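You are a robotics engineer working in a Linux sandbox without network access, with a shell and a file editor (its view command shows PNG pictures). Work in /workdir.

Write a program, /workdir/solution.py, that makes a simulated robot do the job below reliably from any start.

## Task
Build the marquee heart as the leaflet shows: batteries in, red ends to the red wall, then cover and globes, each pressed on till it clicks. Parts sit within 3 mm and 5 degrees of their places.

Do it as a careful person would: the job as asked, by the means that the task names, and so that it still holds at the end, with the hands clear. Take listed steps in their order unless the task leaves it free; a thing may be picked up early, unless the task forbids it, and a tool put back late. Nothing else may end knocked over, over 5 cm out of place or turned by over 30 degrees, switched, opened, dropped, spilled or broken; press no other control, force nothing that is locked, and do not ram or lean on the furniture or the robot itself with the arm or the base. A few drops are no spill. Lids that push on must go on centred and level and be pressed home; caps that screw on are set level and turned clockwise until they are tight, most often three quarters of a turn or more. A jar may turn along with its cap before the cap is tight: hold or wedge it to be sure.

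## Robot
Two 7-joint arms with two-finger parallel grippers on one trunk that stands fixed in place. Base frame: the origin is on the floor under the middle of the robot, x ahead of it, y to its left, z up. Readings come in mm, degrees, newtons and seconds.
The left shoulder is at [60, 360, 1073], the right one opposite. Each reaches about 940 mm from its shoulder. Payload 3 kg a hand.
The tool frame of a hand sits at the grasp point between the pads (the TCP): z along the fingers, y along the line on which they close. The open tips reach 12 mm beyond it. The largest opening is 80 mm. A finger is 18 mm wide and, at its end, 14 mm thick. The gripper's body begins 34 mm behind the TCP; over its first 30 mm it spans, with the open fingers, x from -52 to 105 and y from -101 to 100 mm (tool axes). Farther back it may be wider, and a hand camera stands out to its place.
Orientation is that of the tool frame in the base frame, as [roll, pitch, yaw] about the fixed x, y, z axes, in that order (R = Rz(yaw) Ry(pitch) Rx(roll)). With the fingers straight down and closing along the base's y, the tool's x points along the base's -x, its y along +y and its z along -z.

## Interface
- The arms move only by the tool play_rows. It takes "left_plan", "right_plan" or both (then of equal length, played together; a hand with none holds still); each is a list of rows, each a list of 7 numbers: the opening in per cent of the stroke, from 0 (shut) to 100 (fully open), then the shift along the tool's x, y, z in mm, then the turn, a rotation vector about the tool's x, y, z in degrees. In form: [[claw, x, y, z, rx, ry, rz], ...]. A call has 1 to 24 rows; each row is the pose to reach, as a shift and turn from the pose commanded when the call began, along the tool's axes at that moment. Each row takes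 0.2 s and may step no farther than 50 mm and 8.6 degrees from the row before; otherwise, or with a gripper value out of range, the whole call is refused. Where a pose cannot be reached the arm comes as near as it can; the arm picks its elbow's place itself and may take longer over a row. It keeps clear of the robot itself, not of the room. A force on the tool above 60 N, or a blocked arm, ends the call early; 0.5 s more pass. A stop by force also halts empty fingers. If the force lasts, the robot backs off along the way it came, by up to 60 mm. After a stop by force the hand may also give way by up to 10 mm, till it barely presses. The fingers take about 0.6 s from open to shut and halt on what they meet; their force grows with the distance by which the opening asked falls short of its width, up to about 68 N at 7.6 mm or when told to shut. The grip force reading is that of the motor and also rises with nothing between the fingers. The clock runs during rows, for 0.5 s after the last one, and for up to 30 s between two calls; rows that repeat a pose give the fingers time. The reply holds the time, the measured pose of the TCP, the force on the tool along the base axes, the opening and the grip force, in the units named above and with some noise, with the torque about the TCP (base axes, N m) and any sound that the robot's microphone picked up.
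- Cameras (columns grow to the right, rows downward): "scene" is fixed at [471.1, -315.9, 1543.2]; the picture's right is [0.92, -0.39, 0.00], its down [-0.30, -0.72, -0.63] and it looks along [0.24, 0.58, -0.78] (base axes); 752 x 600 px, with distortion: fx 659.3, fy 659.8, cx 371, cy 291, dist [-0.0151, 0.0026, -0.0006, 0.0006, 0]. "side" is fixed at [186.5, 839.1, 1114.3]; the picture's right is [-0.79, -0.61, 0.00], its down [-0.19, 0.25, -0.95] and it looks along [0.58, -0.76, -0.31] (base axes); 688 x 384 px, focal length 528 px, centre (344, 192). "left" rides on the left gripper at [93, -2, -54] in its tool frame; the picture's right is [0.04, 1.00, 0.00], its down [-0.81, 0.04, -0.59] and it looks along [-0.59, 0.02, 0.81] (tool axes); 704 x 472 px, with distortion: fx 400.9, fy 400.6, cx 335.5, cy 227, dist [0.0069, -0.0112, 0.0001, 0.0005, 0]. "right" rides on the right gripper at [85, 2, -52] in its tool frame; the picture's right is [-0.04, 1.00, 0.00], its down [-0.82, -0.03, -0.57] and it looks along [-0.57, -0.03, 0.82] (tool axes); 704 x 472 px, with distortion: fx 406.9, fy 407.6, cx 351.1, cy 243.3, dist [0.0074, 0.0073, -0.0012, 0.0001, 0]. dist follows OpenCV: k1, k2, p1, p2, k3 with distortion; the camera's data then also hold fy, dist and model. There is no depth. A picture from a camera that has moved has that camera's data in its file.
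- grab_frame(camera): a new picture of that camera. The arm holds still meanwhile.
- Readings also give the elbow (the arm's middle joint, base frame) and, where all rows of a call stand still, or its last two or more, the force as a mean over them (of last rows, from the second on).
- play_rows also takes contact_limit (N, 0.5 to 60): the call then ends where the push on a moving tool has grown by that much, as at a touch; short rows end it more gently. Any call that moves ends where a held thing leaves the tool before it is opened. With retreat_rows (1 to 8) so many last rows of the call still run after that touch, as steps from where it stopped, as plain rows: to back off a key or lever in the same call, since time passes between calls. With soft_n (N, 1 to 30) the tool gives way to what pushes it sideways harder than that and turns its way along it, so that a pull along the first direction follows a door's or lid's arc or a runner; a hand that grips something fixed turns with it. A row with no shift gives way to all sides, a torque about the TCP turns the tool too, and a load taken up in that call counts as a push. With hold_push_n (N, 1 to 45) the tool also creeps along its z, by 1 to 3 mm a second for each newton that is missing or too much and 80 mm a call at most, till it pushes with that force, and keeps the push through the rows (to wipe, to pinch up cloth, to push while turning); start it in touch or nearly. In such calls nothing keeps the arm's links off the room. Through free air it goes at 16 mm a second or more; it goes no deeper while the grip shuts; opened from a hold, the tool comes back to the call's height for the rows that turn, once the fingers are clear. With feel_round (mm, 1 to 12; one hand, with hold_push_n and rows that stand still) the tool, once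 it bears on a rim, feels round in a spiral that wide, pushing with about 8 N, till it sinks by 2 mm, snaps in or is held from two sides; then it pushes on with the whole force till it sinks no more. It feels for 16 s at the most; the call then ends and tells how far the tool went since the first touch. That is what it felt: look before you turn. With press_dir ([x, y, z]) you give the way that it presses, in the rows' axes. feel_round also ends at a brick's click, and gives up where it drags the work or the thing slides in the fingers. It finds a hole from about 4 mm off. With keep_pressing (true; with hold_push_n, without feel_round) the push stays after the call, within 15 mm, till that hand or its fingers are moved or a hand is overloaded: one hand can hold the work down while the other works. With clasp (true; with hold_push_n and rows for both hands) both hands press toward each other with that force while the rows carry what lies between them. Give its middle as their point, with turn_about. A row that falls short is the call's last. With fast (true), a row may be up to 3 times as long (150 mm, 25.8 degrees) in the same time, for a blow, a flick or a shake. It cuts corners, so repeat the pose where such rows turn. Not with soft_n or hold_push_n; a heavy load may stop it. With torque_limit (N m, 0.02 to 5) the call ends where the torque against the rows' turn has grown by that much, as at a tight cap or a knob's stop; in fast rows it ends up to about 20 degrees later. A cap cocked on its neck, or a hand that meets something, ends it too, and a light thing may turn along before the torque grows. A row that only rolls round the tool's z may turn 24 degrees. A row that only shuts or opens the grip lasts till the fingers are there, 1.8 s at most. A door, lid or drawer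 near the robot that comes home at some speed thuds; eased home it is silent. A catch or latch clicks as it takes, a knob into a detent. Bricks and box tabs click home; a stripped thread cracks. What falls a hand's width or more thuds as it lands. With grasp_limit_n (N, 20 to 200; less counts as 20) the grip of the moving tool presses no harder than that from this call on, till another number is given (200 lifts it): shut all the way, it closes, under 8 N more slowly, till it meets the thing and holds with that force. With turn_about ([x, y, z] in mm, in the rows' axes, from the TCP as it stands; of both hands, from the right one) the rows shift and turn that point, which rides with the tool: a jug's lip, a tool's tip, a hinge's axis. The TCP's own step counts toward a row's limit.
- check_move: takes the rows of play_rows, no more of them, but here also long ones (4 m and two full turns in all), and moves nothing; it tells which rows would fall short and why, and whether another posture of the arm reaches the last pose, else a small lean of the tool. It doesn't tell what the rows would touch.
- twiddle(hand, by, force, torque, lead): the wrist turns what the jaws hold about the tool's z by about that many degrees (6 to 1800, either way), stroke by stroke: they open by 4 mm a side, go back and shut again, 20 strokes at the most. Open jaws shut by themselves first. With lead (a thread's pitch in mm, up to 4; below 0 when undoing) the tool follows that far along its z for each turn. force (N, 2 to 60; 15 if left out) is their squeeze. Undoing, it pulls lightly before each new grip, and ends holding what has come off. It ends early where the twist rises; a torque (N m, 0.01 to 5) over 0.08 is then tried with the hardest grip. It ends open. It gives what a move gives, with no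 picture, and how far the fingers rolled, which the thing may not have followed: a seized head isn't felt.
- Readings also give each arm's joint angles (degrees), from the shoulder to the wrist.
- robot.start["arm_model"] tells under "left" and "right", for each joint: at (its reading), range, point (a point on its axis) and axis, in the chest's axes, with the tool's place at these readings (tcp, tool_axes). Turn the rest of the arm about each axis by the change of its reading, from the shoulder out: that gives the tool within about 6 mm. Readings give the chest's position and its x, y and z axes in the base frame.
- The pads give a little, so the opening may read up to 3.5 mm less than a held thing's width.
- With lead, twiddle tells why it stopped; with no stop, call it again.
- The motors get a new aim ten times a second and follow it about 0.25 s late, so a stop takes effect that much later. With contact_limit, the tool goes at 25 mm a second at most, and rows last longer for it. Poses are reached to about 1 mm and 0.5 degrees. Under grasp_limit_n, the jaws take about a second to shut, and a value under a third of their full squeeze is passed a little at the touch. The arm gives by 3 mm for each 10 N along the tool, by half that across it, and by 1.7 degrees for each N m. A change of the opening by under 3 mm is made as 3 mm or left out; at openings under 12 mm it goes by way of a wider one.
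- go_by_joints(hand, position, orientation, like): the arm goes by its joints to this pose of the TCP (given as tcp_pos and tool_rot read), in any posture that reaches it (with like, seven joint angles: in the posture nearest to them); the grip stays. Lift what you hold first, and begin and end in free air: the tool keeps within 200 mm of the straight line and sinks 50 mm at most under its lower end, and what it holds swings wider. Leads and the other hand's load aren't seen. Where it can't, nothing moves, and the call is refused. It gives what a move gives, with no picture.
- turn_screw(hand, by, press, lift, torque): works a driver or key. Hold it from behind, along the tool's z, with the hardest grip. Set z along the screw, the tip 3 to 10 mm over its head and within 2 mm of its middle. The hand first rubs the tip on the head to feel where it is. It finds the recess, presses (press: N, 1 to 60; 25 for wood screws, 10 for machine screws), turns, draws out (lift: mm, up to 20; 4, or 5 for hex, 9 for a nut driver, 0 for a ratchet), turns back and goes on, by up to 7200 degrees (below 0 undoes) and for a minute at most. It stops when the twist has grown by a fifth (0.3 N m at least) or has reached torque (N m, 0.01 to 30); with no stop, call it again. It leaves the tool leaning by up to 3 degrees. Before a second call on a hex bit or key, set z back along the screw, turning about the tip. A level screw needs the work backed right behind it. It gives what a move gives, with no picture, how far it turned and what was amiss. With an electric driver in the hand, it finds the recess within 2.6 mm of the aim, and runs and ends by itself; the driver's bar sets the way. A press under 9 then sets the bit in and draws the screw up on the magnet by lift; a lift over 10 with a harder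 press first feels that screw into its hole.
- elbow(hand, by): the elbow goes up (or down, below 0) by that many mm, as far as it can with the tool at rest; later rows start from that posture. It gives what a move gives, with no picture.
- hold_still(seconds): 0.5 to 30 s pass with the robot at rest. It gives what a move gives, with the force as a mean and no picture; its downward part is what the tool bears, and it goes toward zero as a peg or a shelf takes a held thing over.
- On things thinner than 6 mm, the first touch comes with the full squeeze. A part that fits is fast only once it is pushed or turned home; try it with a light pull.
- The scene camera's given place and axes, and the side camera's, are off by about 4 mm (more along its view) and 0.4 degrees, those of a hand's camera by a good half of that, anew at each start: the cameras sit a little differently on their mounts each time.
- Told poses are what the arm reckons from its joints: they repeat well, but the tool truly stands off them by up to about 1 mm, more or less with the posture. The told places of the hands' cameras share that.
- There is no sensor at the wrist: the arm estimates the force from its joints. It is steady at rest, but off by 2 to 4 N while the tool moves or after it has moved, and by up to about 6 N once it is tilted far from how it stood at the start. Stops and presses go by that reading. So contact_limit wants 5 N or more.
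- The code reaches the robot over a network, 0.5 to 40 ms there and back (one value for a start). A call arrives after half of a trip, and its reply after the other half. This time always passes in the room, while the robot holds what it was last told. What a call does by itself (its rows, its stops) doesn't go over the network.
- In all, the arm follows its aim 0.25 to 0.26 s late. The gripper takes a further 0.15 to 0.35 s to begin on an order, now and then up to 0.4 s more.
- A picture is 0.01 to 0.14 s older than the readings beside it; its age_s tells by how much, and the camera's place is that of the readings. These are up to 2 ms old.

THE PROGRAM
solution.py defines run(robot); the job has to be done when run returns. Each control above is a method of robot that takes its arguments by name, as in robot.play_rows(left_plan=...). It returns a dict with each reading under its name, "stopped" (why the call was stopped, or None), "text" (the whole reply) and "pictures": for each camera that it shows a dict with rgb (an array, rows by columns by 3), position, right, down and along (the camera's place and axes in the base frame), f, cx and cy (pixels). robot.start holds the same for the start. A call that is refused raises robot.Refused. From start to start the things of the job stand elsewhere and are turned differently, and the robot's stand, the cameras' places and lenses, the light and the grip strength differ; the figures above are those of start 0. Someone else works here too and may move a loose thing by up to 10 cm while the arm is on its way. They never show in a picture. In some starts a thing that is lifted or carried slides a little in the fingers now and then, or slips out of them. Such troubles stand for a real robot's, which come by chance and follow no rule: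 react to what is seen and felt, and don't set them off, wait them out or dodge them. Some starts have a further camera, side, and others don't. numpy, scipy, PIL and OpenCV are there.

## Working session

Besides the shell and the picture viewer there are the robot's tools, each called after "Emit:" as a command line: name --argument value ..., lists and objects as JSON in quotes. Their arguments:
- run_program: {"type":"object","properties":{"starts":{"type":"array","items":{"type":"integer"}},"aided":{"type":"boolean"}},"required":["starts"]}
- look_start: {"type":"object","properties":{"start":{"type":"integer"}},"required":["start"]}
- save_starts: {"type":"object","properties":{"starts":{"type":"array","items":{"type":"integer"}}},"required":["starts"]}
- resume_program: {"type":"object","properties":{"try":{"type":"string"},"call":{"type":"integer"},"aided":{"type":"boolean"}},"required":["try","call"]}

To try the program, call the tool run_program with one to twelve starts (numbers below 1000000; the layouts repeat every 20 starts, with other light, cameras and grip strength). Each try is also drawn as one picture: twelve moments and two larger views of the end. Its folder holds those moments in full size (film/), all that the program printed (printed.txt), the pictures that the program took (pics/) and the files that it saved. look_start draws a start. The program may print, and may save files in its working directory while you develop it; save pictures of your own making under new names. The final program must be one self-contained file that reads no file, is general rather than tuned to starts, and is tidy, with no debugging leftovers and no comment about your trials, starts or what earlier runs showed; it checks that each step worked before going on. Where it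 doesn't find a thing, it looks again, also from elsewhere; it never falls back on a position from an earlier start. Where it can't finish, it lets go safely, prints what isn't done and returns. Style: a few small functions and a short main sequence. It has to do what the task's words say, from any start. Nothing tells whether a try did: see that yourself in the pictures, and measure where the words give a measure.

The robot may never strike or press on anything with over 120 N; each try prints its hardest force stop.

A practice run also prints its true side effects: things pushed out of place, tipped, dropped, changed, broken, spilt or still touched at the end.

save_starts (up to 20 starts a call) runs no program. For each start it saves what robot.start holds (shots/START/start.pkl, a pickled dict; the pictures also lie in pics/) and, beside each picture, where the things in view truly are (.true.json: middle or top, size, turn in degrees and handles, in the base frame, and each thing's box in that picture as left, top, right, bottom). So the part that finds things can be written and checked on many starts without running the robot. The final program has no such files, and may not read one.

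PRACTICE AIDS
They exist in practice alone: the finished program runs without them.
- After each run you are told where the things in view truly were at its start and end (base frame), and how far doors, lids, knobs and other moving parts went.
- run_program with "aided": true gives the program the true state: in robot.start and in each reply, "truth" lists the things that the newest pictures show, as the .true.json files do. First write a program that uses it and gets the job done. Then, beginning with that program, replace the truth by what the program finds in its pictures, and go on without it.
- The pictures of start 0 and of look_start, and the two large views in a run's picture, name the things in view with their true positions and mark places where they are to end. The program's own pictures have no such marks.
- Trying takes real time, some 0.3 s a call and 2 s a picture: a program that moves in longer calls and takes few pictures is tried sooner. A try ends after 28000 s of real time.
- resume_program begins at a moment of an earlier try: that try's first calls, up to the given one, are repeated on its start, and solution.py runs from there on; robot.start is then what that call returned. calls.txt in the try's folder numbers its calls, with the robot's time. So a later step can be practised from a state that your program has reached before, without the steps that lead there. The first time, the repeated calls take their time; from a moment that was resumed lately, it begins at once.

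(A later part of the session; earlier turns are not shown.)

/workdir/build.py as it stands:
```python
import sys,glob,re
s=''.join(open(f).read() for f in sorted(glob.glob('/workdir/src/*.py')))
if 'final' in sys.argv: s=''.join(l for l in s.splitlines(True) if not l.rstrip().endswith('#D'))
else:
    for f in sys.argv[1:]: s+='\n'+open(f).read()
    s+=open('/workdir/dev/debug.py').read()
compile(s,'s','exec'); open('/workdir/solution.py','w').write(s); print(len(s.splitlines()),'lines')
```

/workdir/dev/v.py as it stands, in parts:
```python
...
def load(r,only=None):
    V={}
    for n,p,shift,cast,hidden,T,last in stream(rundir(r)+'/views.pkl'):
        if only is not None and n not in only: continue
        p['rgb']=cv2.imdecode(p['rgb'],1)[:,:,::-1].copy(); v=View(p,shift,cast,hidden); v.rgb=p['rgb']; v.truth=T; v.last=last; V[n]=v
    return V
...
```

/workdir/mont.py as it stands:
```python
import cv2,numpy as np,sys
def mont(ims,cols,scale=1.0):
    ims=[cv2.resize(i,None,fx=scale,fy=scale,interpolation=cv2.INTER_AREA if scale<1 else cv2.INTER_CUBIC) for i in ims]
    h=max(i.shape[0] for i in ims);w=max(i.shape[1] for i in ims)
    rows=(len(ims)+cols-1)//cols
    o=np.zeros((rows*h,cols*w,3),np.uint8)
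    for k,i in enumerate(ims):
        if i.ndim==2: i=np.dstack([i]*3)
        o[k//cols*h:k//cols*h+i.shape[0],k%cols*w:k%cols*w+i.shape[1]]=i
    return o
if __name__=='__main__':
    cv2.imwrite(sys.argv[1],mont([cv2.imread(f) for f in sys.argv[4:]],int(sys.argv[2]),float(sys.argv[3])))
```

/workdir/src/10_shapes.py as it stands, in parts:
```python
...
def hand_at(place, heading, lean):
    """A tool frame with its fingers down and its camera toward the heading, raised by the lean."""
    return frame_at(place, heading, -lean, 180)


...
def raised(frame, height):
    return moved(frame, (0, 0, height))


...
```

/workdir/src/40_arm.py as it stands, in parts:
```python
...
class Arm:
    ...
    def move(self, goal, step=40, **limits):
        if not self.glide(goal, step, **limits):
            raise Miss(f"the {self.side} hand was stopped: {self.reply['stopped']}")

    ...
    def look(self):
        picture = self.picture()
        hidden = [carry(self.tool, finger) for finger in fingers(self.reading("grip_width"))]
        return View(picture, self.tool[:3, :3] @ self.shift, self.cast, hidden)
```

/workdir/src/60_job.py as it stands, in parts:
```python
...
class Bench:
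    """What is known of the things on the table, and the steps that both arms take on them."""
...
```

Emit:
run_program --starts '[268,269,270,271,272,273,274,275,276,277,278,279]'

```text
start 268: the program ran to its end; ended at 476 s after 406 calls; force stops 0; side effects: none; picture: runs/042_start268/film.png
truly, at the start (base frame, mm): 
truly, at the end (base frame, mm): 
Done: all 11 parts have clicked home.

start 269: the program ran to its end; ended at 473 s after 397 calls; force stops 0; side effects: none; picture: runs/042_start269/film.png
truly, at the start (base frame, mm): battery middle [631.0, 267.0, 745.0], turned -103.0 degrees; battery middle [670.0, 258.0, 745.0], turned -103.0 degrees; battery cover middle [646.0, -261.0, 742.0], turned 153.0 degrees; white globe middle [765.0, 292.0, 756.0], turned 112.0 degrees; white globe middle [765.0, -301.0, 756.0], turned 147.0 degrees; white globe middle [822.0, 278.0, 756.0], turned 126.0 degrees; white globe middle [800.0, -226.0, 756.0], turned 61.0 degrees; gold globe middle [745.0, -246.0, 756.0], turned -73.0 degrees; gold globe middle [821.0, -281.0, 756.0], turned -78.0 degrees; gold globe middle [808.0, 221.0, 756.0], turned -141.0 degrees; gold globe middle [751.0, 235.0, 756.0], turned 10.0 degrees; battery rest middle [650.0, 263.0, 738.0], turned -103.0 degrees; marquee heart middle [714.0, 2.0, 744.0], turned -100.0 degrees; globe holder middle [786.0, 257.0, 736.0], turned -104.0 degrees; globe holder middle [783.0, -264.0, 736.0], turned -70.0 degrees; sugar tin middle [629.0, 420.0, 740.0], turned -73.0 degrees
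truly, at the end (base frame, mm): battery middle [705.0, 1.0, 753.0], turned -101.0 degrees; battery middle [732.0, -4.0, 753.0], turned -100.0 degrees; battery cover middle [719.0, -1.0, 754.0], turned -100.0 degrees; white globe middle [773.0, -11.0, 765.0], turned 87.0 degrees; white globe middle [765.0, 95.0, 765.0], turned -163.0 degrees; white globe middle [636.0, 13.0, 765.0], turned 116.0 degrees; white globe middle [729.0, -107.0, 765.0], turned 67.0 degrees; gold globe middle [678.0, -50.0, 765.0], turned -68.0 degrees; gold globe middle [789.0, -77.0, 765.0], turned -58.0 degrees; gold globe middle [811.0, 46.0, 765.0], turned -151.0 degrees; gold globe middle [697.0, 58.0, 765.0], turned 0.0 degrees; pink mailer right front ear middle [555.0, 585.0, 732.0], turned to -0.0 degrees (shut 90.0, open 0.0); pink mailer right outer wall middle [632.0, 634.0, 732.0], turned to -0.0 degrees (shut 90.0, open 0.0); pink mailer right wall top middle [656.0, 606.0, 732.0], turned to 0.0 degrees (shut 90.0, open 0.0); pink mailer right inner wall middle [679.0, 578.0, 732.0], turned to 0.0 degrees (shut 90.0, open 0.0); pink mailer front wall middle [481.0, 674.0, 732.0], turned to 0.0 degrees (shut 90.0, open 0.0)
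truly, parts that move: pink mailer right inner wall turns from 90 (shut) to 0 (open) degrees: 0 at the start, 0 to 0 on the way, 0 at the end; pink mailer right wall top turns from 90 (shut) to 0 (open) degrees: 0 at the start, 0 to 0 on the way, 0 at the end; pink mailer right front ear turns from 90 (shut) to 0 (open) degrees: -0 at the start, -0 to -0 on the way, -0 at the end; pink mailer right outer wall turns from 90 (shut) to 0 (open) degrees: -0 at the start, -0 to -0 on the way, -0 at the end; pink mailer front wall turns from 90 (shut) to 0 (open) degrees: 0 at the start, 0 to 0 on the way, 0 at the end
white globe 4: the part is no longer there
Done: all 11 parts have clicked home.

start 270: the program ran to its end; ended at 552 s after 460 calls; force stops 0; side effects: none; picture: runs/042_start270/film.png
truly, at the start (base frame, mm): battery middle [630.0, -234.0, 761.0], turned 47.0 degrees; battery middle [600.0, -206.0, 761.0], turned 47.0 degrees; battery cover middle [682.0, 216.0, 757.0], turned -17.0 degrees; white globe middle [776.0, -272.0, 772.0], turned 44.0 degrees; white globe middle [767.0, 131.0, 772.0], turned -87.0 degrees; white globe middle [716.0, -261.0, 772.0], turned -88.0 degrees; white globe middle [705.0, -321.0, 772.0], turned -157.0 degrees; gold globe middle [827.0, 128.0, 772.0], turned 99.0 degrees; gold globe middle [765.0, -332.0, 772.0], turned -111.0 degrees; gold globe middle [770.0, 192.0, 772.0], turned -5.0 degrees; gold globe middle [830.0, 189.0, 772.0], turned -7.0 degrees; battery rest middle [616.0, -221.0, 754.0], turned 47.0 degrees; globe holder middle [741.0, -296.0, 752.0], turned -100.0 degrees; globe holder middle [798.0, 160.0, 752.0], turned -93.0 degrees; sugar tin middle [784.0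, 353.0, 756.0], turned 100.0 degrees; marquee heart middle [755.0, -41.0, 759.0], turned -96.0 degrees
truly, at the end (base frame, mm): battery middle [748.0, -43.0, 770.0], turned -95.0 degrees; battery middle [776.0, -45.0, 769.0], turned -95.0 degrees; battery cover middle [762.0, -44.0, 769.0], turned -95.0 degrees; white globe middle [676.0, -36.0, 782.0], turned 68.0 degrees; white globe middle [801.0, 59.0, 782.0], turned -92.0 degrees; white globe middle [781.0, -152.0, 782.0], turned -93.0 degrees; white globe middle [818.0, -49.0, 782.0], turned -131.0 degrees; gold globe middle [852.0, 13.0, 782.0], turned 49.0 degrees; gold globe middle [841.0, -116.0, 782.0], turned -86.0 degrees; gold globe middle [735.0, 15.0, 782.0], turned -12.0 degrees; gold globe middle [724.0, -98.0, 782.0], turned -15.0 degrees; pink mailer right inner wall middle [643.0, 646.0, 747.0], turned to 0.0 degrees (shut 90.0, open 0.0); pink mailer right outer wall middle [705.0, 685.0, 747.0], turned to -0.0 degrees (shut 90.0, open 0.0); pink mailer right back ear middle [763.0, 614.0, 747.0], turned to 0.0 degrees (shut 90.0, open 0.0); pink mailer right front ear middle [665.0, 768.0, 747.0], turned to -0.0 degrees (shut 90.0, open 0.0)
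truly, parts that move: pink mailer right lid wing turns from 90 (shut) to 0 (open) degrees: 0 at the start, 0 to 0 on the way, 0 at the end; pink mailer right back ear turns from 90 (shut) to 0 (open) degrees: 0 at the start, 0 to 0 on the way, 0 at the end; pink mailer right inner wall turns from 90 (shut) to 0 (open) degrees: 0 at the start, 0 to 0 on the way, 0 at the end; pink mailer right wall top turns from 90 (shut) to 0 (open) degrees: 0 at the start, 0 to 0 on the way, 0 at the end; pink mailer right outer wall turns from 90 (shut) to 0 (open) degrees: -0 at the start, -0 to -0 on the way, -0 at the end; pink mailer right front ear turns from 90 (shut) to 0 (open) degrees: -0 at the start, -0 to -0 on the way, -0 at the end
Done: all 11 parts have clicked home.

start 271: the program ran to its end; ended at 490 s after 405 calls; force stops 0; side effects: none; picture: runs/042_start271/film.png
truly, at the start (base frame, mm): battery middle [673.0, 199.0, 753.0], turned -150.0 degrees; battery middle [693.0, 165.0, 753.0], turned -150.0 degrees; battery cover middle [589.0, -349.0, 750.0], turned -137.0 degrees; white globe middle [763.0, 124.0, 764.0], turned 96.0 degrees; white globe middle [771.0, -342.0, 764.0], turned 170.0 degrees; white globe middle [821.0, 122.0, 764.0], turned 62.0 degrees; white globe middle [820.0, 64.0, 764.0], turned -13.0 degrees; gold globe middle [713.0, -336.0, 764.0], turned -169.0 degrees; gold globe middle [707.0, -394.0, 764.0], turned -59.0 degrees; gold globe middle [762.0, 65.0, 764.0], turned 139.0 degrees; gold globe middle [765.0, -400.0, 764.0], turned -176.0 degrees; marquee heart middle [675.0, -103.0, 752.0], turned -75.0 degrees; battery rest middle [682.0, 182.0, 746.0], turned -150.0 degrees; globe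 holder middle [792.0, 94.0, 745.0], turned -91.0 degrees; globe holder middle [739.0, -368.0, 745.0], turned -96.0 degrees
truly, at the end (base frame, mm): battery middle [691.0, -101.0, 761.0], turned -74.0 degrees; battery middle [665.0, -109.0, 761.0], turned -74.0 degrees; battery cover middle [678.0, -105.0, 762.0], turned -75.0 degrees; white globe middle [731.0, -91.0, 773.0], turned 100.0 degrees; white globe middle [732.0, -196.0, 773.0], turned -174.0 degrees; white globe middle [598.0, -126.0, 773.0], turned 32.0 degrees; white globe middle [679.0, 0.0, 773.0], turned -13.0 degrees; gold globe middle [773.0, -144.0, 773.0], turned -153.0 degrees; gold globe middle [634.0, -60.0, 773.0], turned -30.0 degrees; gold globe middle [741.0, -24.0, 773.0], turned 139.0 degrees; gold globe middle [662.0, -166.0, 773.0], turned -146.0 degrees
truly, parts that move: pink mailer right inner wall turns from 90 (shut) to 0 (open) degrees: 0 at the start, 0 to 0 on the way, 0 at the end; pink mailer right wall top turns from 90 (shut) to 0 (open) degrees: 0 at the start, 0 to 0 on the way, 0 at the end; pink mailer right outer wall turns from 90 (shut) to 0 (open) degrees: -0 at the start, -0 to -0 on the way, -0 at the end; pink mailer right front ear turns from 90 (shut) to 0 (open) degrees: -0 at the start, -0 to -0 on the way, -0 at the end; pink mailer front wall turns from 90 (shut) to 0 (open) degrees: 0 at the start, 0 to 0 on the way, 0 at the end
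Done: all 11 parts have clicked home.

start 272: the program ran to its end; ended at 558 s after 451 calls; force stops 0; side effects: none; picture: runs/042_start272/film.png
truly, at the start (base frame, mm): battery middle [649.0, -235.0, 748.0], turned 110.0 degrees; battery middle [610.0, -249.0, 748.0], turned 110.0 degrees; battery cover middle [604.0, 215.0, 744.0], turned 25.0 degrees; white globe middle [826.0, -273.0, 759.0], turned 148.0 degrees; white globe middle [805.0, 176.0, 759.0], turned 105.0 degrees; white globe middle [853.0, 249.0, 759.0], turned -12.0 degrees; white globe middle [866.0, 188.0, 759.0], turned 51.0 degrees; gold globe middle [793.0, 236.0, 759.0], turned 170.0 degrees; gold globe middle [768.0, -294.0, 759.0], turned -173.0 degrees; gold globe middle [806.0, -215.0, 759.0], turned -44.0 degrees; gold globe middle [747.0, -235.0, 759.0], turned 61.0 degrees; battery rest middle [630.0, -242.0, 740.0], turned 110.0 degrees; globe holder middle [829.0, 212.0, 739.0], turned -79.0 degrees; sugar tin middle [691.0, 460.0, 743.0], turned -38.0 degrees; globe holder middle [787.0, -254.0, 739.0], turned -70.0 degrees; marquee heart middle [702.0, -32.0, 746.0], turned -101.0 degrees
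truly, at the end (base frame, mm): battery middle [689.0, -32.0, 756.0], turned -102.0 degrees; battery middle [718.0, -38.0, 756.0], turned -101.0 degrees; battery cover middle [704.0, -35.0, 757.0], turned -101.0 degrees; white globe middle [712.0, -146.0, 769.0], turned 168.0 degrees; white globe middle [760.0, -46.0, 769.0], turned 79.0 degrees; white globe middle [618.0, -18.0, 769.0], turned -38.0 degrees; white globe middle [754.0, 65.0, 769.0], turned 41.0 degrees; gold globe middle [801.0, 13.0, 769.0], turned 159.0 degrees; gold globe middle [776.0, -116.0, 769.0], turned -154.0 degrees; gold globe middle [660.0, -85.0, 769.0], turned -25.0 degrees; gold globe middle [683.0, 28.0, 769.0], turned 65.0 degrees; pink mailer right wall top middle [580.0, 542.0, 734.0], turned to 0.0 degrees (shut 90.0, open 0.0); pink mailer right outer wall middle [603.0, 570.0, 734.0], turned to -0.0 degrees (shut 90.0, open 0.0); pink mailer right inner wall middle [556.0, 514.0, 734.0], turned to 0.0 degrees (shut 90.0, open 0.0); pink mailer right front ear middle [541.0, 637.0, 734.0], turned to -0.0 degrees (shut 90.0, open 0.0); pink mailer right back ear middle [680.0, 519.0, 734.0], turned to 0.0 degrees (shut 90.0, open 0.0)
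truly, parts that move: pink mailer right inner wall turns from 90 (shut) to 0 (open) degrees: 0 at the start, 0 to 0 on the way, 0 at the end; pink mailer right wall top turns from 90 (shut) to 0 (open) degrees: 0 at the start, 0 to 0 on the way, 0 at the end; pink mailer right back ear turns from 90 (shut) to 0 (open) degrees: 0 at the start, 0 to 0 on the way, 0 at the end; pink mailer right lid wing turns from 90 (shut) to 0 (open) degrees: 0 at the start, 0 to 0 on the way, 0 at the end; pink mailer right outer wall turns from 90 (shut) to 0 (open) degrees: -0 at the start, -0 to -0 on the way, -0 at the end; pink mailer right front ear turns from 90 (shut) to 0 (open) degrees: -0 at the start, -0 to -0 on the way, -0 at the end; pink mailer tuck flap turns from 90 (shut) to 0 (open) degrees: -0 at the start, -0 to -0 on the way, -0 at the end
Done: all 11 parts have clicked home.

start 273: the program ran to its end; ended at 650 s after 525 calls; force stops 0; side effects: none; picture: runs/042_start273/film.png
truly, at the start (base frame, mm): battery middle [580.0, 170.0, 749.0], turned 98.0 degrees; battery middle [619.0, 175.0, 749.0], turned 98.0 degrees; battery cover middle [543.0, -195.0, 746.0], turned 9.0 degrees; white globe middle [614.0, -269.0, 759.0], turned 61.0 degrees; white globe middle [672.0, -262.0, 759.0], turned -10.0 degrees; white globe middle [719.0, 221.0, 759.0], turned 128.0 degrees; white globe middle [775.0, 206.0, 759.0], turned 140.0 degrees; gold globe middle [734.0, 277.0, 759.0], turned -130.0 degrees; gold globe middle [621.0, -327.0, 759.0], turned -94.0 degrees; gold globe middle [790.0, 262.0, 759.0], turned 62.0 degrees; gold globe middle [679.0, -320.0, 759.0], turned -66.0 degrees; battery rest middle [599.0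, 172.0, 742.0], turned -82.0 degrees; globe holder middle [646.0, -294.0, 740.0], turned -83.0 degrees; marquee heart middle [743.0, -9.0, 747.0], turned -99.0 degrees; globe holder middle [754.0, 242.0, 740.0], turned -105.0 degrees
truly, at the end (base frame, mm): battery middle [737.0, -9.0, 756.0], turned -98.0 degrees; battery middle [764.0, -13.0, 757.0], turned -99.0 degrees; battery cover middle [751.0, -11.0, 757.0], turned 81.0 degrees; white globe middle [804.0, -19.0, 769.0], turned 67.0 degrees; white globe middle [763.0, -115.0, 769.0], turned -4.0 degrees; white globe middle [794.0, 84.0, 769.0], turned 119.0 degrees; white globe middle [669.0, 2.0, 769.0], turned 130.0 degrees; gold globe middle [840.0, 37.0, 769.0], turned -169.0 degrees; gold globe middle [821.0, -84.0, 769.0], turned -73.0 degrees; gold globe middle [729.0, 47.0, 769.0], turned 128.0 degrees; gold globe middle [712.0, -60.0, 769.0], turned -14.0 degrees; pink mailer right front ear middle [620.0, 595.0, 736.0], turned to -0.0 degrees (shut 90.0, open 0.0); pink mailer right outer wall middle [712.0, 591.0, 736.0], turned to -0.0 degrees (shut 90.0, open 0.0); pink mailer front wall middle [611.0, 711.0, 736.0], turned to 0.0 degrees (shut 90.0, open 0.0); pink mailer right inner wall middle [717.0, 518.0, 736.0], turned to 0.0 degrees (shut 90.0, open 0.0); pink mailer middle [703.0, 718.0, 736.0], turned -86.0 degrees
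truly, parts that move: pink mailer right inner wall turns from 90 (shut) to 0 (open) degrees: 0 at the start, 0 to 0 on the way, 0 at the end; pink mailer right wall top turns from 90 (shut) to 0 (open) degrees: 0 at the start, 0 to 0 on the way, 0 at the end; pink mailer right front ear turns from 90 (shut) to 0 (open) degrees: -0 at the start, -0 to -0 on the way, -0 at the end; pink mailer right outer wall turns from 90 (shut) to 0 (open) degrees: -0 at the start, -0 to -0 on the way, -0 at the end; pink mailer front wall turns from 90 (shut) to 0 (open) degrees: 0 at the start, 0 to 0 on the way, 0 at the end
Done: all 11 parts have clicked home.

start 274: the program ran to its end; ended at 454 s after 388 calls; force stops 0; side effects: none; picture: runs/042_start274/film.png
truly, at the start (base frame, mm): battery middle [586.0, 243.0, 754.0], turned -89.0 degrees; battery middle [625.0, 244.0, 754.0], turned -89.0 degrees; battery cover middle [613.0, -159.0, 750.0], turned 8.0 degrees; white globe middle [724.0, 239.0, 764.0], turned -148.0 degrees; white globe middle [699.0, -213.0, 764.0], turned -20.0 degrees; white globe middle [799.0, 208.0, 764.0], turned 159.0 degrees; white globe middle [756.0, -210.0, 764.0], turned -86.0 degrees; gold globe middle [746.0, 186.0, 764.0], turned 121.0 degrees; gold globe middle [702.0, -270.0, 764.0], turned 123.0 degrees; gold globe middle [760.0, -267.0, 764.0], turned -86.0 degrees; gold globe middle [778.0, 261.0, 764.0], turned -96.0 degrees; battery rest middle [605.0, 244.0, 747.0], turned -89.0 degrees; globe holder middle [762.0, 224.0, 745.0], turned -68.0 degrees; marquee heart middle [712.0, -3.0, 752.0], turned -54.0 degrees; globe holder middle [729.0, -240.0, 745.0], turned -87.0 degrees; sugar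 tin middle [699.0, 444.0, 749.0], turned -137.0 degrees
truly, at the end (base frame, mm): battery middle [705.0, -7.0, 761.0], turned -55.0 degrees; battery middle [727.0, 8.0, 761.0], turned -55.0 degrees; battery cover middle [716.0, 1.0, 762.0], turned -55.0 degrees; white globe middle [681.0, 99.0, 773.0], turned -158.0 degrees; white globe middle [760.0, 31.0, 773.0], turned 0.0 degrees; white globe middle [649.0, -46.0, 773.0], turned 119.0 degrees; white globe middle [796.0, -66.0, 773.0], turned -80.0 degrees; gold globe middle [660.0, 27.0, 773.0], turned 111.0 degrees; gold globe middle [817.0, -3.0, 773.0], turned 144.0 degrees; gold globe middle [721.0, -61.0, 773.0], turned -141.0 degrees; gold globe middle [747.0, 97.0, 773.0], turned -120.0 degrees; pink mailer right front ear middle [634.0, 596.0, 741.0], turned to -0.0 degrees (shut 90.0, open 0.0); pink mailer front wall middle [593.0, 705.0, 741.0], turned to 0.0 degrees (shut 90.0, open 0.0); sugar tin middle [699.0, 444.0, 749.0], turned -137.0 degrees; pink mailer right outer wall middle [724.0, 617.0, 741.0], turned to -0.0 degrees (shut 90.0, open 0.0); pink mailer right wall top middle [736.0, 583.0, 741.0], turned to 0.0 degrees (shut 90.0, open 0.0)
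truly, parts that move: pink mailer right inner wall turns from 90 (shut) to 0 (open) degrees: 0 at the start, 0 to 0 on the way, 0 at the end; pink mailer right front ear turns from 90 (shut) to 0 (open) degrees: -0 at the start, -0 to -0 on the way, -0 at the end; pink mailer front wall turns from 90 (shut) to 0 (open) degrees: 0 at the start, 0 to 0 on the way, 0 at the end; pink mailer right outer wall turns from 90 (shut) to 0 (open) degrees: -0 at the start, -0 to -0 on the way, -0 at the end; pink mailer right wall top turns from 90 (shut) to 0 (open) degrees: 0 at the start, 0 to 0 on the way, 0 at the end
Done: all 11 parts have clicked home.

start 275: the program ran to its end; ended at 618 s after 521 calls; force stops 0; side effects: none; picture: runs/042_start275/film.png
truly, at the start (base frame, mm): battery middle [646.0, 302.0, 764.0], turned -115.0 degrees; battery middle [684.0, 284.0, 764.0], turned -115.0 degrees; battery cover middle [572.0, -213.0, 760.0], turned 126.0 degrees; white globe middle [782.0, 298.0, 775.0], turned -106.0 degrees; white globe middle [753.0, -192.0, 775.0], turned 42.0 degrees; white globe middle [746.0, -253.0, 775.0], turned -7.0 degrees; white globe middle [839.0, 233.0, 775.0], turned -69.0 degrees; gold globe middle [692.0, -185.0, 775.0], turned 172.0 degrees; gold globe middle [778.0, 237.0, 775.0], turned -142.0 degrees; gold globe middle [685.0, -246.0, 775.0], turned 112.0 degrees; gold globe middle [843.0, 294.0, 775.0], turned -136.0 degrees; globe holder middle [719.0, -219.0, 755.0], turned -97.0 degrees; marquee heart middle [718.0, 71.0, 762.0], turned -147.0 degrees; battery rest middle [664.0, 294.0, 757.0], turned -115.0 degrees; leaflet middle [998.0, -102.0, 881.0], turned -101.0 degrees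; sugar tin middle [778.0, 442.0, 759.0], turned -63.0 degrees
truly, at the end (base frame, mm): battery middle [713.0, 78.0, 772.0], turned -148.0 degrees; battery middle [729.0, 54.0, 772.0], turned -147.0 degrees; battery cover middle [721.0, 66.0, 773.0], turned -147.0 degrees; white globe middle [827.0, 100.0, 785.0], turned -118.0 degrees; white globe middle [648.0, -17.0, 785.0], turned 60.0 degrees; white globe middle [674.0, 139.0, 785.0], turned 3.0 degrees; white globe middle [753.0, 18.0, 785.0], turned -96.0 degrees; gold globe middle [655.0, 62.0, 785.0], turned -156.0 degrees; gold globe middle [752.0, 125.0, 785.0], turned -115.0 degrees; gold globe middle [714.0, -42.0, 785.0], turned 130.0 degrees; gold globe middle [823.0, 30.0, 785.0], turned -163.0 degrees; pink mailer front wall middle [726.0, 720.0, 750.0], turned to 0.0 degrees (shut 90.0, open 0.0); sugar tin middle [778.0, 442.0, 759.0], turned -63.0 degrees
truly, parts that move: pink mailer front wall turns from 90 (shut) to 0 (open) degrees: 0 at the start, 0 to 0 on the way, 0 at the end; pink mailer right front ear turns from 90 (shut) to 0 (open) degrees: -0 at the start, -0 to -0 on the way, -0 at the end; pink mailer right inner wall turns from 90 (shut) to 0 (open) degrees: 0 at the start, 0 to 0 on the way, 0 at the end
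cover: the part is no longer there
Done: all 11 parts have clicked home.

start 276: the program ran to its end; ended at 633 s after 527 calls; force stops 0; side effects: none; picture: runs/042_start276/film.png
truly, at the start (base frame, mm): battery middle [616.0, 201.0, 751.0], turned 107.0 degrees; battery middle [654.0, 213.0, 751.0], turned 107.0 degrees; battery cover middle [564.0, -269.0, 747.0], turned -6.0 degrees; white globe middle [735.0, 240.0, 761.0], turned -73.0 degrees; white globe middle [746.0, 182.0, 761.0], turned 5.0 degrees; white globe middle [764.0, -269.0, 761.0], turned -126.0 degrees; white globe middle [803.0, 193.0, 761.0], turned -48.0 degrees; gold globe middle [793.0, 251.0, 761.0], turned -65.0 degrees; gold globe middle [767.0, -327.0, 761.0], turned -106.0 degrees; gold globe middle [823.0, -266.0, 761.0], turned -97.0 degrees; gold globe middle [826.0, -324.0, 761.0], turned 165.0 degrees; battery rest middle [636.0, 206.0, 744.0], turned -73.0 degrees; globe holder middle [769.0, 217.0, 742.0], turned -80.0 degrees; sugar tin middle [669.0, 427.0, 746.0], turned -62.0 degrees; marquee heart middle [685.0, -55.0, 749.0], turned -51.0 degrees; globe holder middle [795.0, -296.0, 742.0], turned -87.0 degrees
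truly, at the end (base frame, mm): battery middle [677.0, -64.0, 758.0], turned -50.0 degrees; battery middle [698.0, -47.0, 758.0], turned -51.0 degrees; battery cover middle [687.0, -55.0, 759.0], turned -50.0 degrees; white globe middle [644.0, 41.0, 771.0], turned -93.0 degrees; white globe middle [623.0, -109.0, 771.0], turned -16.0 degrees; white globe middle [774.0, -116.0, 771.0], turned -102.0 degrees; white globe middle [729.0, -20.0, 771.0], turned -23.0 degrees; gold globe middle [698.0, -117.0, 771.0], turned -100.0 degrees; gold globe middle [790.0, -51.0, 771.0], turned -82.0 degrees; gold globe middle [628.0, -33.0, 771.0], turned -72.0 degrees; gold globe middle [710.0, 45.0, 771.0], turned 176.0 degrees; pink mailer right wall top middle [580.0, 562.0, 738.0], turned to 0.0 degrees (shut 90.0, open 0.0); pink mailer right inner wall middle [563.0, 530.0, 738.0], turned to 0.0 degrees (shut 90.0, open 0.0); pink mailer right outer wall middle [598.0, 594.0, 738.0], turned to -0.0 degrees (shut 90.0, open 0.0); pink mailer right front ear middle [523.0, 647.0, 738.0], turned to -0.0 degrees (shut 90.0, open 0.0); pink mailer right back ear middle [683.0, 561.0, 738.0], turned to 0.0 degrees (shut 90.0, open 0.0)
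truly, parts that move: pink mailer right inner wall turns from 90 (shut) to 0 (open) degrees: 0 at the start, 0 to 0 on the way, 0 at the end; pink mailer right back ear turns from 90 (shut) to 0 (open) degrees: 0 at the start, 0 to 0 on the way, 0 at the end; pink mailer right lid wing turns from 90 (shut) to 0 (open) degrees: 0 at the start, 0 to 0 on the way, 0 at the end; pink mailer right wall top turns from 90 (shut) to 0 (open) degrees: 0 at the start, 0 to 0 on the way, 0 at the end; pink mailer right outer wall turns from 90 (shut) to 0 (open) degrees: -0 at the start, -0 to -0 on the way, -0 at the end; pink mailer right front ear turns from 90 (shut) to 0 (open) degrees: -0 at the start, -0 to -0 on the way, -0 at the end
Done: all 11 parts have clicked home.

start 277: the program ran to its end; ended at 474 s after 410 calls; force stops 0; side effects: none; picture: runs/042_start277/film.png
truly, at the start (base frame, mm): battery middle [545.0, -314.0, 753.0], turned 87.0 degrees; battery middle [586.0, -316.0, 753.0], turned 87.0 degrees; battery cover middle [685.0, 92.0, 750.0], turned 156.0 degrees; white globe middle [681.0, -422.0, 764.0], turned 20.0 degrees; white globe middle [818.0, 48.0, 764.0], turned 172.0 degrees; white globe middle [837.0, 106.0, 764.0], turned -170.0 degrees; white globe middle [631.0, -388.0, 764.0], turned 150.0 degrees; gold globe middle [779.0, 125.0, 764.0], turned 38.0 degrees; gold globe middle [666.0, -338.0, 764.0], turned 88.0 degrees; gold globe middle [716.0, -373.0, 764.0], turned 141.0 degrees; gold globe middle [760.0, 67.0, 764.0], turned -170.0 degrees; battery rest middle [566.0, -316.0, 746.0], turned -93.0 degrees; globe holder middle [674.0, -380.0, 744.0], turned -125.0 degrees; globe holder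 middle [798.0, 86.0, 744.0], turned -108.0 degrees; sugar tin middle [827.0, 346.0, 748.0], turned -135.0 degrees; marquee heart middle [782.0, -174.0, 752.0], turned -115.0 degrees
truly, at the end (base frame, mm): battery middle [799.0, -180.0, 761.0], turned -115.0 degrees; battery middle [773.0, -168.0, 763.0], turned -116.0 degrees; battery cover middle [786.0, -174.0, 762.0], turned 65.0 degrees; white globe middle [837.0, -198.0, 774.0], turned 40.0 degrees; white globe middle [858.0, -91.0, 774.0], turned 162.0 degrees; white globe middle [708.0, -137.0, 774.0], turned 179.0 degrees; white globe middle [768.0, -282.0, 774.0], turned 155.0 degrees; gold globe middle [781.0, -109.0, 774.0], turned 13.0 degrees; gold globe middle [836.0, -269.0, 774.0], turned 92.0 degrees; gold globe middle [733.0, -212.0, 774.0], turned 162.0 degrees; gold globe middle [891.0, -152.0, 774.0], turned 180.0 degrees; globe holder middle [674.0, -380.0, 744.0], turned -125.0 degrees
truly, parts that move: pink mailer right front ear turns from 90 (shut) to 0 (open) degrees: -0 at the start, -0 to -0 on the way, -0 at the end; pink mailer front wall turns from 90 (shut) to 0 (open) degrees: 0 at the start, 0 to 0 on the way, 0 at the end; pink mailer left front ear turns from 90 (shut) to 0 (open) degrees: -0 at the start, -0 to -0 on the way, -0 at the end; pink mailer right inner wall turns from 90 (shut) to 0 (open) degrees: 0 at the start, 0 to 0 on the way, 0 at the end; pink mailer right wall top turns from 90 (shut) to 0 (open) degrees: 0 at the start, 0 to 0 on the way, 0 at the end
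Done: all 11 parts have clicked home.

start 278: the program ran to its end; ended at 497 s after 421 calls; force stops 0; side effects: none; picture: runs/042_start278/film.png
truly, at the start (base frame, mm): battery middle [638.0, 45.0, 756.0], turned 93.0 degrees; battery middle [679.0, 47.0, 756.0], turned 93.0 degrees; battery cover middle [544.0, -409.0, 753.0], turned 162.0 degrees; white globe middle [684.0, -416.0, 767.0], turned 154.0 degrees; white globe middle [716.0, -495.0, 767.0], turned 151.0 degrees; white globe middle [843.0, 32.0, 767.0], turned -38.0 degrees; white globe middle [740.0, -440.0, 767.0], turned 80.0 degrees; gold globe middle [783.0, 37.0, 767.0], turned 37.0 degrees; gold globe middle [660.0, -472.0, 767.0], turned -74.0 degrees; gold globe middle [838.0, -28.0, 767.0], turned 22.0 degrees; gold globe middle [777.0, -23.0, 767.0], turned 143.0 degrees; battery rest middle [659.0, 46.0, 749.0], turned -87.0 degrees; marquee heart middle [697.0, -155.0, 754.0], turned -146.0 degrees; globe holder middle [810.0, 4.0, 747.0], turned -95.0 degrees; sugar tin middle [749.0, 273.0, 750.0], turned -151.0 degrees
truly, at the end (base frame, mm): battery middle [686.0, -145.0, 764.0], turned -146.0 degrees; battery middle [702.0, -168.0, 764.0], turned -146.0 degrees; battery cover middle [694.0, -157.0, 765.0], turned -146.0 degrees; white globe middle [726.0, -203.0, 777.0], turned 143.0 degrees; white globe middle [798.0, -121.0, 777.0], turned -175.0 degrees; white globe middle [646.0, -85.0, 777.0], turned -48.0 degrees; white globe middle [623.0, -240.0, 777.0], turned 99.0 degrees; gold globe middle [629.0, -162.0, 777.0], turned 26.0 degrees; gold globe middle [795.0, -191.0, 777.0], turned -40.0 degrees; gold globe middle [723.0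, -98.0, 777.0], turned 31.0 degrees; gold globe middle [688.0, -263.0, 777.0], turned 132.0 degrees; globe holder middle [700.0, -456.0, 747.0], turned -113.0 degrees; pink mailer front wall middle [773.0, 555.0, 743.0], turned to 0.0 degrees (shut 90.0, open 0.0)
truly, parts that move: pink mailer right front ear turns from 90 (shut) to 0 (open) degrees: -0 at the start, -0 to -0 on the way, -0 at the end; pink mailer right inner wall turns from 90 (shut) to 0 (open) degrees: 0 at the start, 0 to 0 on the way, 0 at the end; pink mailer right wall top turns from 90 (shut) to 0 (open) degrees: 0 at the start, 0 to 0 on the way, 0 at the end; pink mailer right outer wall turns from 90 (shut) to 0 (open) degrees: -0 at the start, -0 to -0 on the way, -0 at the end; pink mailer front wall turns from 90 (shut) to 0 (open) degrees: 0 at the start, 0 to 0 on the way, 0 at the end
Done: all 11 parts have clicked home.

start 279: the program ran to its end; ended at 501 s after 431 calls; force stops 0; side effects: none; picture: runs/042_start279/film.png
truly, at the start (base frame, mm): battery middle [641.0, 141.0, 753.0], turned -104.0 degrees; battery middle [680.0, 131.0, 753.0], turned -104.0 degrees; battery cover middle [671.0, -286.0, 749.0], turned 103.0 degrees; white globe middle [762.0, -300.0, 763.0], turned -84.0 degrees; white globe middle [803.0, 89.0, 763.0], turned -114.0 degrees; white globe middle [862.0, 100.0, 763.0], turned 67.0 degrees; white globe middle [739.0, -356.0, 763.0], turned 1.0 degrees; gold globe middle [792.0, 148.0, 763.0], turned 123.0 degrees; gold globe middle [794.0, -379.0, 763.0], turned -180.0 degrees; gold globe middle [817.0, -323.0, 763.0], turned -125.0 degrees; gold globe middle [851.0, 159.0, 763.0], turned -91.0 degrees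; globe holder middle [778.0, -340.0, 744.0], turned -112.0 degrees; battery rest middle [660.0, 136.0, 746.0], turned -104.0 degrees; globe holder middle [827.0, 124.0, 744.0], turned -79.0 degrees; marquee heart middle [794.0, -49.0, 751.0], turned -129.0 degrees; sugar tin middle [833.0, 345.0, 747.0], turned -115.0 degrees
truly, at the end (base frame, mm): battery middle [749.0, -27.0, 761.0], turned -129.0 degrees; battery middle [771.0, -45.0, 761.0], turned -129.0 degrees; battery cover middle [760.0, -36.0, 761.0], turned 51.0 degrees; white globe middle [716.0, -136.0, 773.0], turned -62.0 degrees; white globe middle [694.0, 18.0, 773.0], turned -93.0 degrees; white globe middle [849.0, 27.0, 773.0], turned 42.0 degrees; white globe middle [803.0, -72.0, 773.0], turned -8.0 degrees; gold globe middle [771.0, 28.0, 773.0], turned 84.0 degrees; gold globe middle [866.0, -40.0, 773.0], turned -144.0 degrees; gold globe middle [785.0, -139.0, 773.0], turned -104.0 degrees; gold globe middle [700.0, -59.0, 773.0], turned -115.0 degrees; pink mailer right inner wall middle [767.0, 548.0, 740.0], turned to 0.0 degrees (shut 90.0, open 0.0)
truly, parts that move: pink mailer right inner wall turns from 90 (shut) to 0 (open) degrees: 0 at the start, 0 to 0 on the way, 0 at the end; pink mailer right wall top turns from 90 (shut) to 0 (open) degrees: 0 at the start, 0 to 0 on the way, 0 at the end; pink mailer right lid wing turns from 90 (shut) to 0 (open) degrees: 0 at the start, 0 to 0 on the way, 0 at the end
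Done: all 11 parts have clicked home.
```

```bash
cd /workdir && cp solution.py tmp/final_run042.py && ls runs/042_start277 runs/042_start277/film; ls runs/042_start277/pics | head -50 | tr '\n' ' '; sed -n '40,112p' runs/042_start277/calls.txt | cut -c1-150; cat truth.py; python3 -c "
import json,glob
f=sorted(glob.glob('shots/17/pics/*scene*.true.json')+glob.glob('shots/17/*scene*.true.json'))[0]; d=json.load(open(f)); print(str(d)[:900])"
```

```text
runs/042_start277:
calls.txt
film
film.png
pics
printed.txt
solution.py

runs/042_start277/film:
00_0s.png
01_28s.png
02_58s.png
03_81s.png
04_106s.png
05_132s.png
06_159s.png
07_199s.png
08_252s.png
09_311s.png
10_384s.png
11_474s.png
000_left.json 000_left.png 000_right.json 000_right.png 000_scene.json 000_scene.png 000_side.json 000_side.png 006_left.json 006_left.png 009_left.json 009_left.png 013_left.json 013_left.png 016_right.json 016_right.png 020_right.json 020_right.png 023_right.json 023_right.png 027_left.json 027_left.png 032_right.json 032_right.png 036_right.json 036_right.png 039_right.json 039_right.png 047_right.json 047_right.png 050_right.json 050_right.png 064_right.json 064_right.png 070_right.json 070_right.png 084_right.json 084_right.png 088_right.json 088_right.png 101_right.json 101_right.png 107_right.json 107_right.png 121_right.json 121_right.png 134_right.json 134_right.png 137_right.json 137_right.png 40 61.7 s play_rows
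41 62.8 s hold_still
42 62.8 s grab_frame
43 64.2 s play_rows
44 65.9 s play_rows
45 66.6 s play_rows
46 67.5 s play_rows
47 68.6 s play_rows
48 69.9 s play_rows
49 74.4 s play_rows
50 75.3 s play_rows
51 76.3 s play_rows
52 77.3 s hold_still
53 77.3 s grab_frame
54 78.5 s play_rows
55 79.2 s play_rows
56 79.9 s play_rows
57 80.9 s hold_still
58 81.0 s grab_frame
59 82.0 s play_rows
60 82.7 s play_rows
61 84.6 s play_rows
62 85.5 s play_rows
63 87.0 s play_rows
64 89.0 s play_rows
65 90.4 s play_rows
66 94.9 s play_rows
67 95.8 s play_rows
68 96.5 s play_rows
69 97.5 s hold_still
70 97.5 s grab_frame
71 99.1 s play_rows
72 100.1 s hold_still
73 100.1 s grab_frame
74 101.7 s play_rows
75 103.4 s play_rows
76 104.1 s play_rows
77 105.2 s play_rows
78 106.4 s play_rows
79 107.7 s play_rows
80 112.2 s play_rows
81 113.1 s play_rows
82 114.0 s play_rows
83 115.0 s hold_still
84 115.0 s grab_frame
85 116.2 s play_rows
86 117.0 s play_rows
87 117.7 s play_rows
88 118.7 s hold_still
89 118.7 s grab_frame
90 119.7 s play_rows
91 120.4 s play_rows
92 121.7 s play_rows
93 122.4 s play_rows
94 123.1 s play_rows
95 123.8 s play_rows
96 125.0 s play_rows
97 126.9 s play_rows
98 128.2 s play_rows
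99 129.2 s play_rows
100 130.1 s play_rows
101 131.1 s hold_still
102 131.1 s grab_frame
103 132.2 s play_rows
104 132.9 s play_rows
105 133.7 s play_rows
106 135.6 s play_rows
107 136.5 s play_rows
108 138.0 s play_rows
109 138.9 s play_rows
110 142.0 s play_rows
111 142.9 s play_rows
112 143.9 s hold_still
import json,glob,pickle
def truth(s):
    T={}
    for f in glob.glob(f'shots/{s}/pics/*.true.json'):
        for t in json.load(open(f))['things']:
            T[(t['name'],tuple(t.get('centre',t.get('top',[]))))]=t
    return [T[k] for k in sorted(T)]
def start(s): return pickle.load(open(f'shots/{s}/start.pkl','rb'))
{'time_s': 0.0, 'things': [{'name': 'battery', 'centre': [545.0, -314.0, 753.0], 'size': [49.0, 14.0, 14.0], 'yaw': 87.0, 'tilt': 9, 'foot_top_z': [745.0, 762.0], 'box': [343, 447, 365, 478]}, {'name': 'battery', 'centre': [586.0, -317.0, 753.0], 'size': [49.0, 14.0, 14.0], 'yaw': 87.0, 'tilt': 9, 'foot_top_z': [745.0, 762.0], 'box': [371, 438, 392, 469]}, {'name': 'battery cover', 'centre': [685.0, 91.0, 750.0], 'size': [65.0, 57.0, 23.0], 'yaw': 156.0, 'tilt': 0, 'foot_top_z': [739.0, 762.0], 'box': [315, 264, 352, 293]}, {'name': 'white globe', 'centre': [681.0, -423.0, 764.0], 'size': [29.0, 29.0, 40.0], 'yaw': 20.0, 'tilt': 0, 'foot_top_z': [744.0, 784.0], 'box': [467, 465, 488, 491]}, {'name': 'white globe', 'centre': [818.0, 48.0, 764.0], 'size': [29.0, 29.0, 40.0], 'yaw': 172.0, 'tilt': 0, 'foot_top_z': [744.0, 784.0], 'box': [402, 256, 418, 276]}, {'name': 'white globe', 'centre
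```

View /workdir/runs/042_start268/film.png

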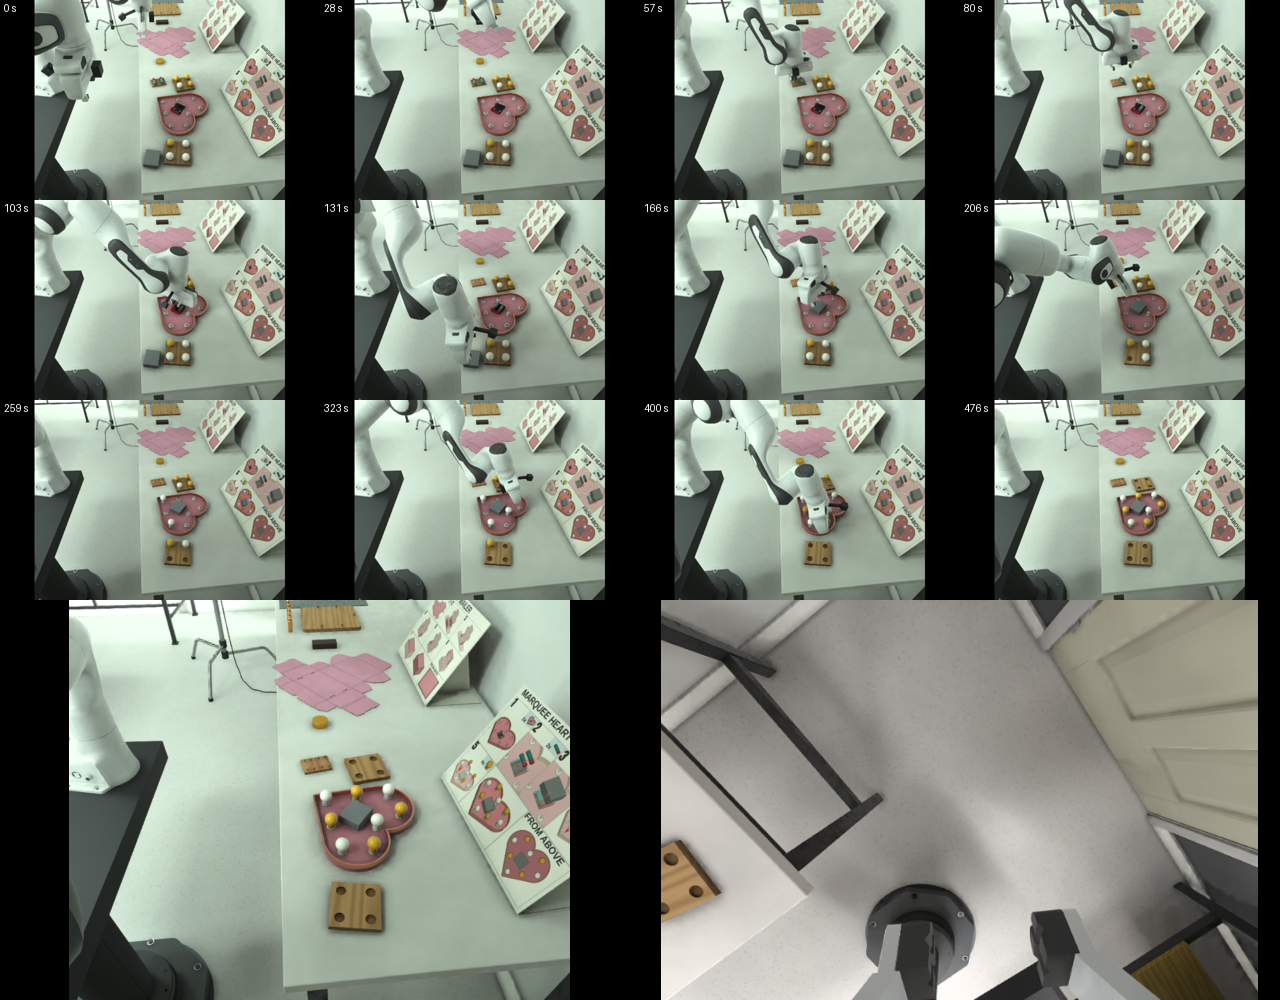

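```bash
cd /workdir && cat > dev/m12.py <<'E'

def run(robot):
    bench = Bench(robot); arm = bench.arms[1]; arm.opening = 80
    def show(tag, r):
        for t in r.get("truth") or []:
            if t["name"] in ("battery", "marquee heart"): print(tag, {k: v for k, v in t.items() if k in ("name", "centre", "yaw", "tilt", "foot_top_z")})
    arm.move(raised(arm.tool, 40))
    for heading, lean in ((-25, 28), (65, 10)):
        arm.move(hand_at((785, -174, 810), heading, lean if heading > 0 else -10)); arm.look()
        show(heading, robot.grab_frame(camera="right"))
E
python3 build.py dev/m12.py
```

```text
1269 lines
```

Emit:
resume_program --try "042_start277" --call 109 --aided true

```text
start 277: the program ran to its end; ended at 154 s after 10 calls; force stops 0; side effects: none; picture: runs/043_start277/film.png
truly, at the start (base frame, mm): battery middle [545.0, -314.0, 753.0], turned 87.0 degrees; battery middle [586.0, -316.0, 753.0], turned 87.0 degrees; battery cover middle [685.0, 92.0, 750.0], turned 156.0 degrees; white globe middle [681.0, -422.0, 764.0], turned 20.0 degrees; white globe middle [818.0, 48.0, 764.0], turned 172.0 degrees; white globe middle [837.0, 106.0, 764.0], turned -170.0 degrees; white globe middle [631.0, -388.0, 764.0], turned 150.0 degrees; gold globe middle [779.0, 125.0, 764.0], turned 38.0 degrees; gold globe middle [666.0, -338.0, 764.0], turned 88.0 degrees; gold globe middle [716.0, -373.0, 764.0], turned 141.0 degrees; gold globe middle [760.0, 67.0, 764.0], turned -170.0 degrees; battery rest middle [566.0, -316.0, 746.0], turned -93.0 degrees; globe holder middle [674.0, -380.0, 744.0], turned -125.0 degrees; globe holder middle [798.0, 86.0, 744.0], turned -108.0 degrees; sugar tin middle [827.0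, 346.0, 748.0], turned -135.0 degrees; marquee heart middle [782.0, -174.0, 752.0], turned -115.0 degrees
truly, at the end (base frame, mm): battery middle [799.0, -182.0, 761.0], turned -115.0 degrees; battery middle [773.0, -170.0, 763.0], turned -116.0 degrees; battery cover middle [685.0, 92.0, 750.0], turned 156.0 degrees; white globe middle [681.0, -422.0, 764.0], turned 20.0 degrees; white globe middle [818.0, 48.0, 764.0], turned 172.0 degrees; white globe middle [837.0, 106.0, 764.0], turned -170.0 degrees; white globe middle [631.0, -388.0, 764.0], turned 150.0 degrees; gold globe middle [779.0, 125.0, 764.0], turned 38.0 degrees; gold globe middle [666.0, -338.0, 764.0], turned 88.0 degrees; gold globe middle [716.0, -373.0, 764.0], turned 141.0 degrees; gold globe middle [760.0, 67.0, 764.0], turned -170.0 degrees; marquee heart middle [782.0, -174.0, 752.0], turned -115.0 degrees; globe holder middle [674.0, -380.0, 744.0], turned -125.0 degrees; globe holder middle [798.0, 86.0, 744.0], turned -108.0 degrees; battery rest middle [565.0, -316.0, 746.0], turned -93.0 degrees; leaflet middle [1067.0, -179.0, 871.0], turned -93.0 degrees
truly, parts that move: pink mailer right front ear turns from 90 (shut) to 0 (open) degrees: -0 at the start, -0 to -0 on the way, -0 at the end
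-25 {'name': 'battery', 'centre': [799.0, -182.0, 761.0], 'yaw': -115.0, 'tilt': 9, 'foot_top_z': [753.0, 770.0]}
-25 {'name': 'battery', 'centre': [773.0, -170.0, 763.0], 'yaw': -116.0, 'tilt': 12, 'foot_top_z': [754.0, 771.0]}
-25 {'name': 'marquee heart', 'centre': [782.0, -174.0, 752.0], 'yaw': -115.0, 'tilt': 0, 'foot_top_z': [739.0, 765.0]}
65 {'name': 'battery', 'centre': [799.0, -182.0, 761.0], 'yaw': -115.0, 'tilt': 9, 'foot_top_z': [753.0, 770.0]}
65 {'name': 'battery', 'centre': [773.0, -170.0, 763.0], 'yaw': -116.0, 'tilt': 12, 'foot_top_z': [754.0, 771.0]}
65 {'name': 'marquee heart', 'centre': [782.0, -174.0, 752.0], 'yaw': -115.0, 'tilt': 0, 'foot_top_z': [739.0, 765.0]}
```

```bash
cd /workdir && cp tmp/final_run042.py solution.py && python3 dev/v.py 043_ 2 .95 1 3
```

```text
(no output)
```

View /workdir/tmp/a.png

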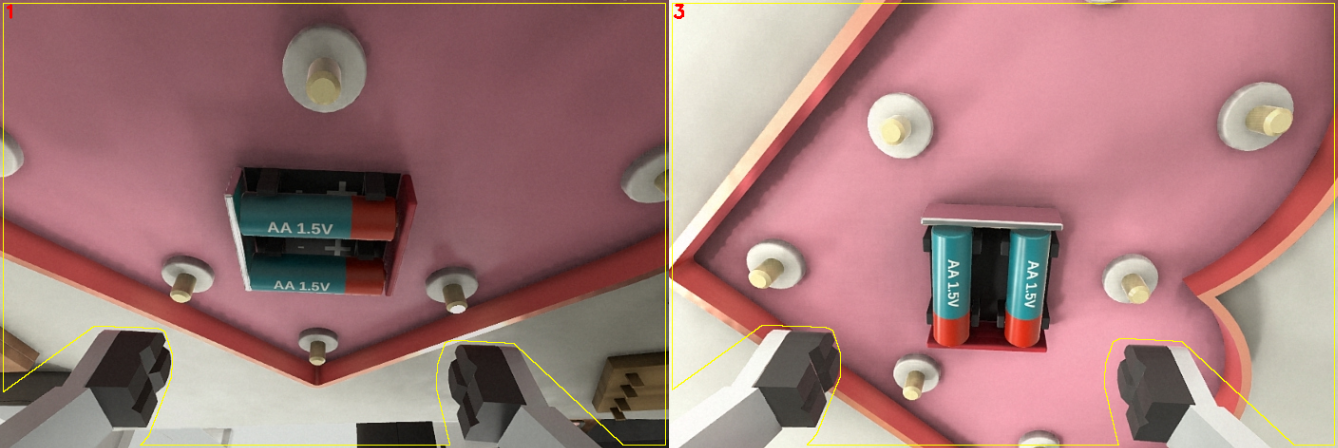

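```bash
cd /workdir && sed -i 's/^SEED, DROPS = .*/SEED, DROPS = 1, (1, 2, 4, 7, 9)/' dev/m11.py && python3 build.py dev/m11.py && python3 - <<'E'
import cv2,glob
from mont import mont
ims=[]
for d in sorted(glob.glob('runs/042_*')):
    im=cv2.imread(sorted(glob.glob(d+'/film/*.png'))[-1]); im=cv2.resize(im,(480,384)); cv2.putText(im,d[-3:],(4,18),0,.6,(0,0,255),2); ims.append(im)
cv2.imwrite('tmp/a.png',mont(ims,4,1))
E
```

```text
1289 lines
```

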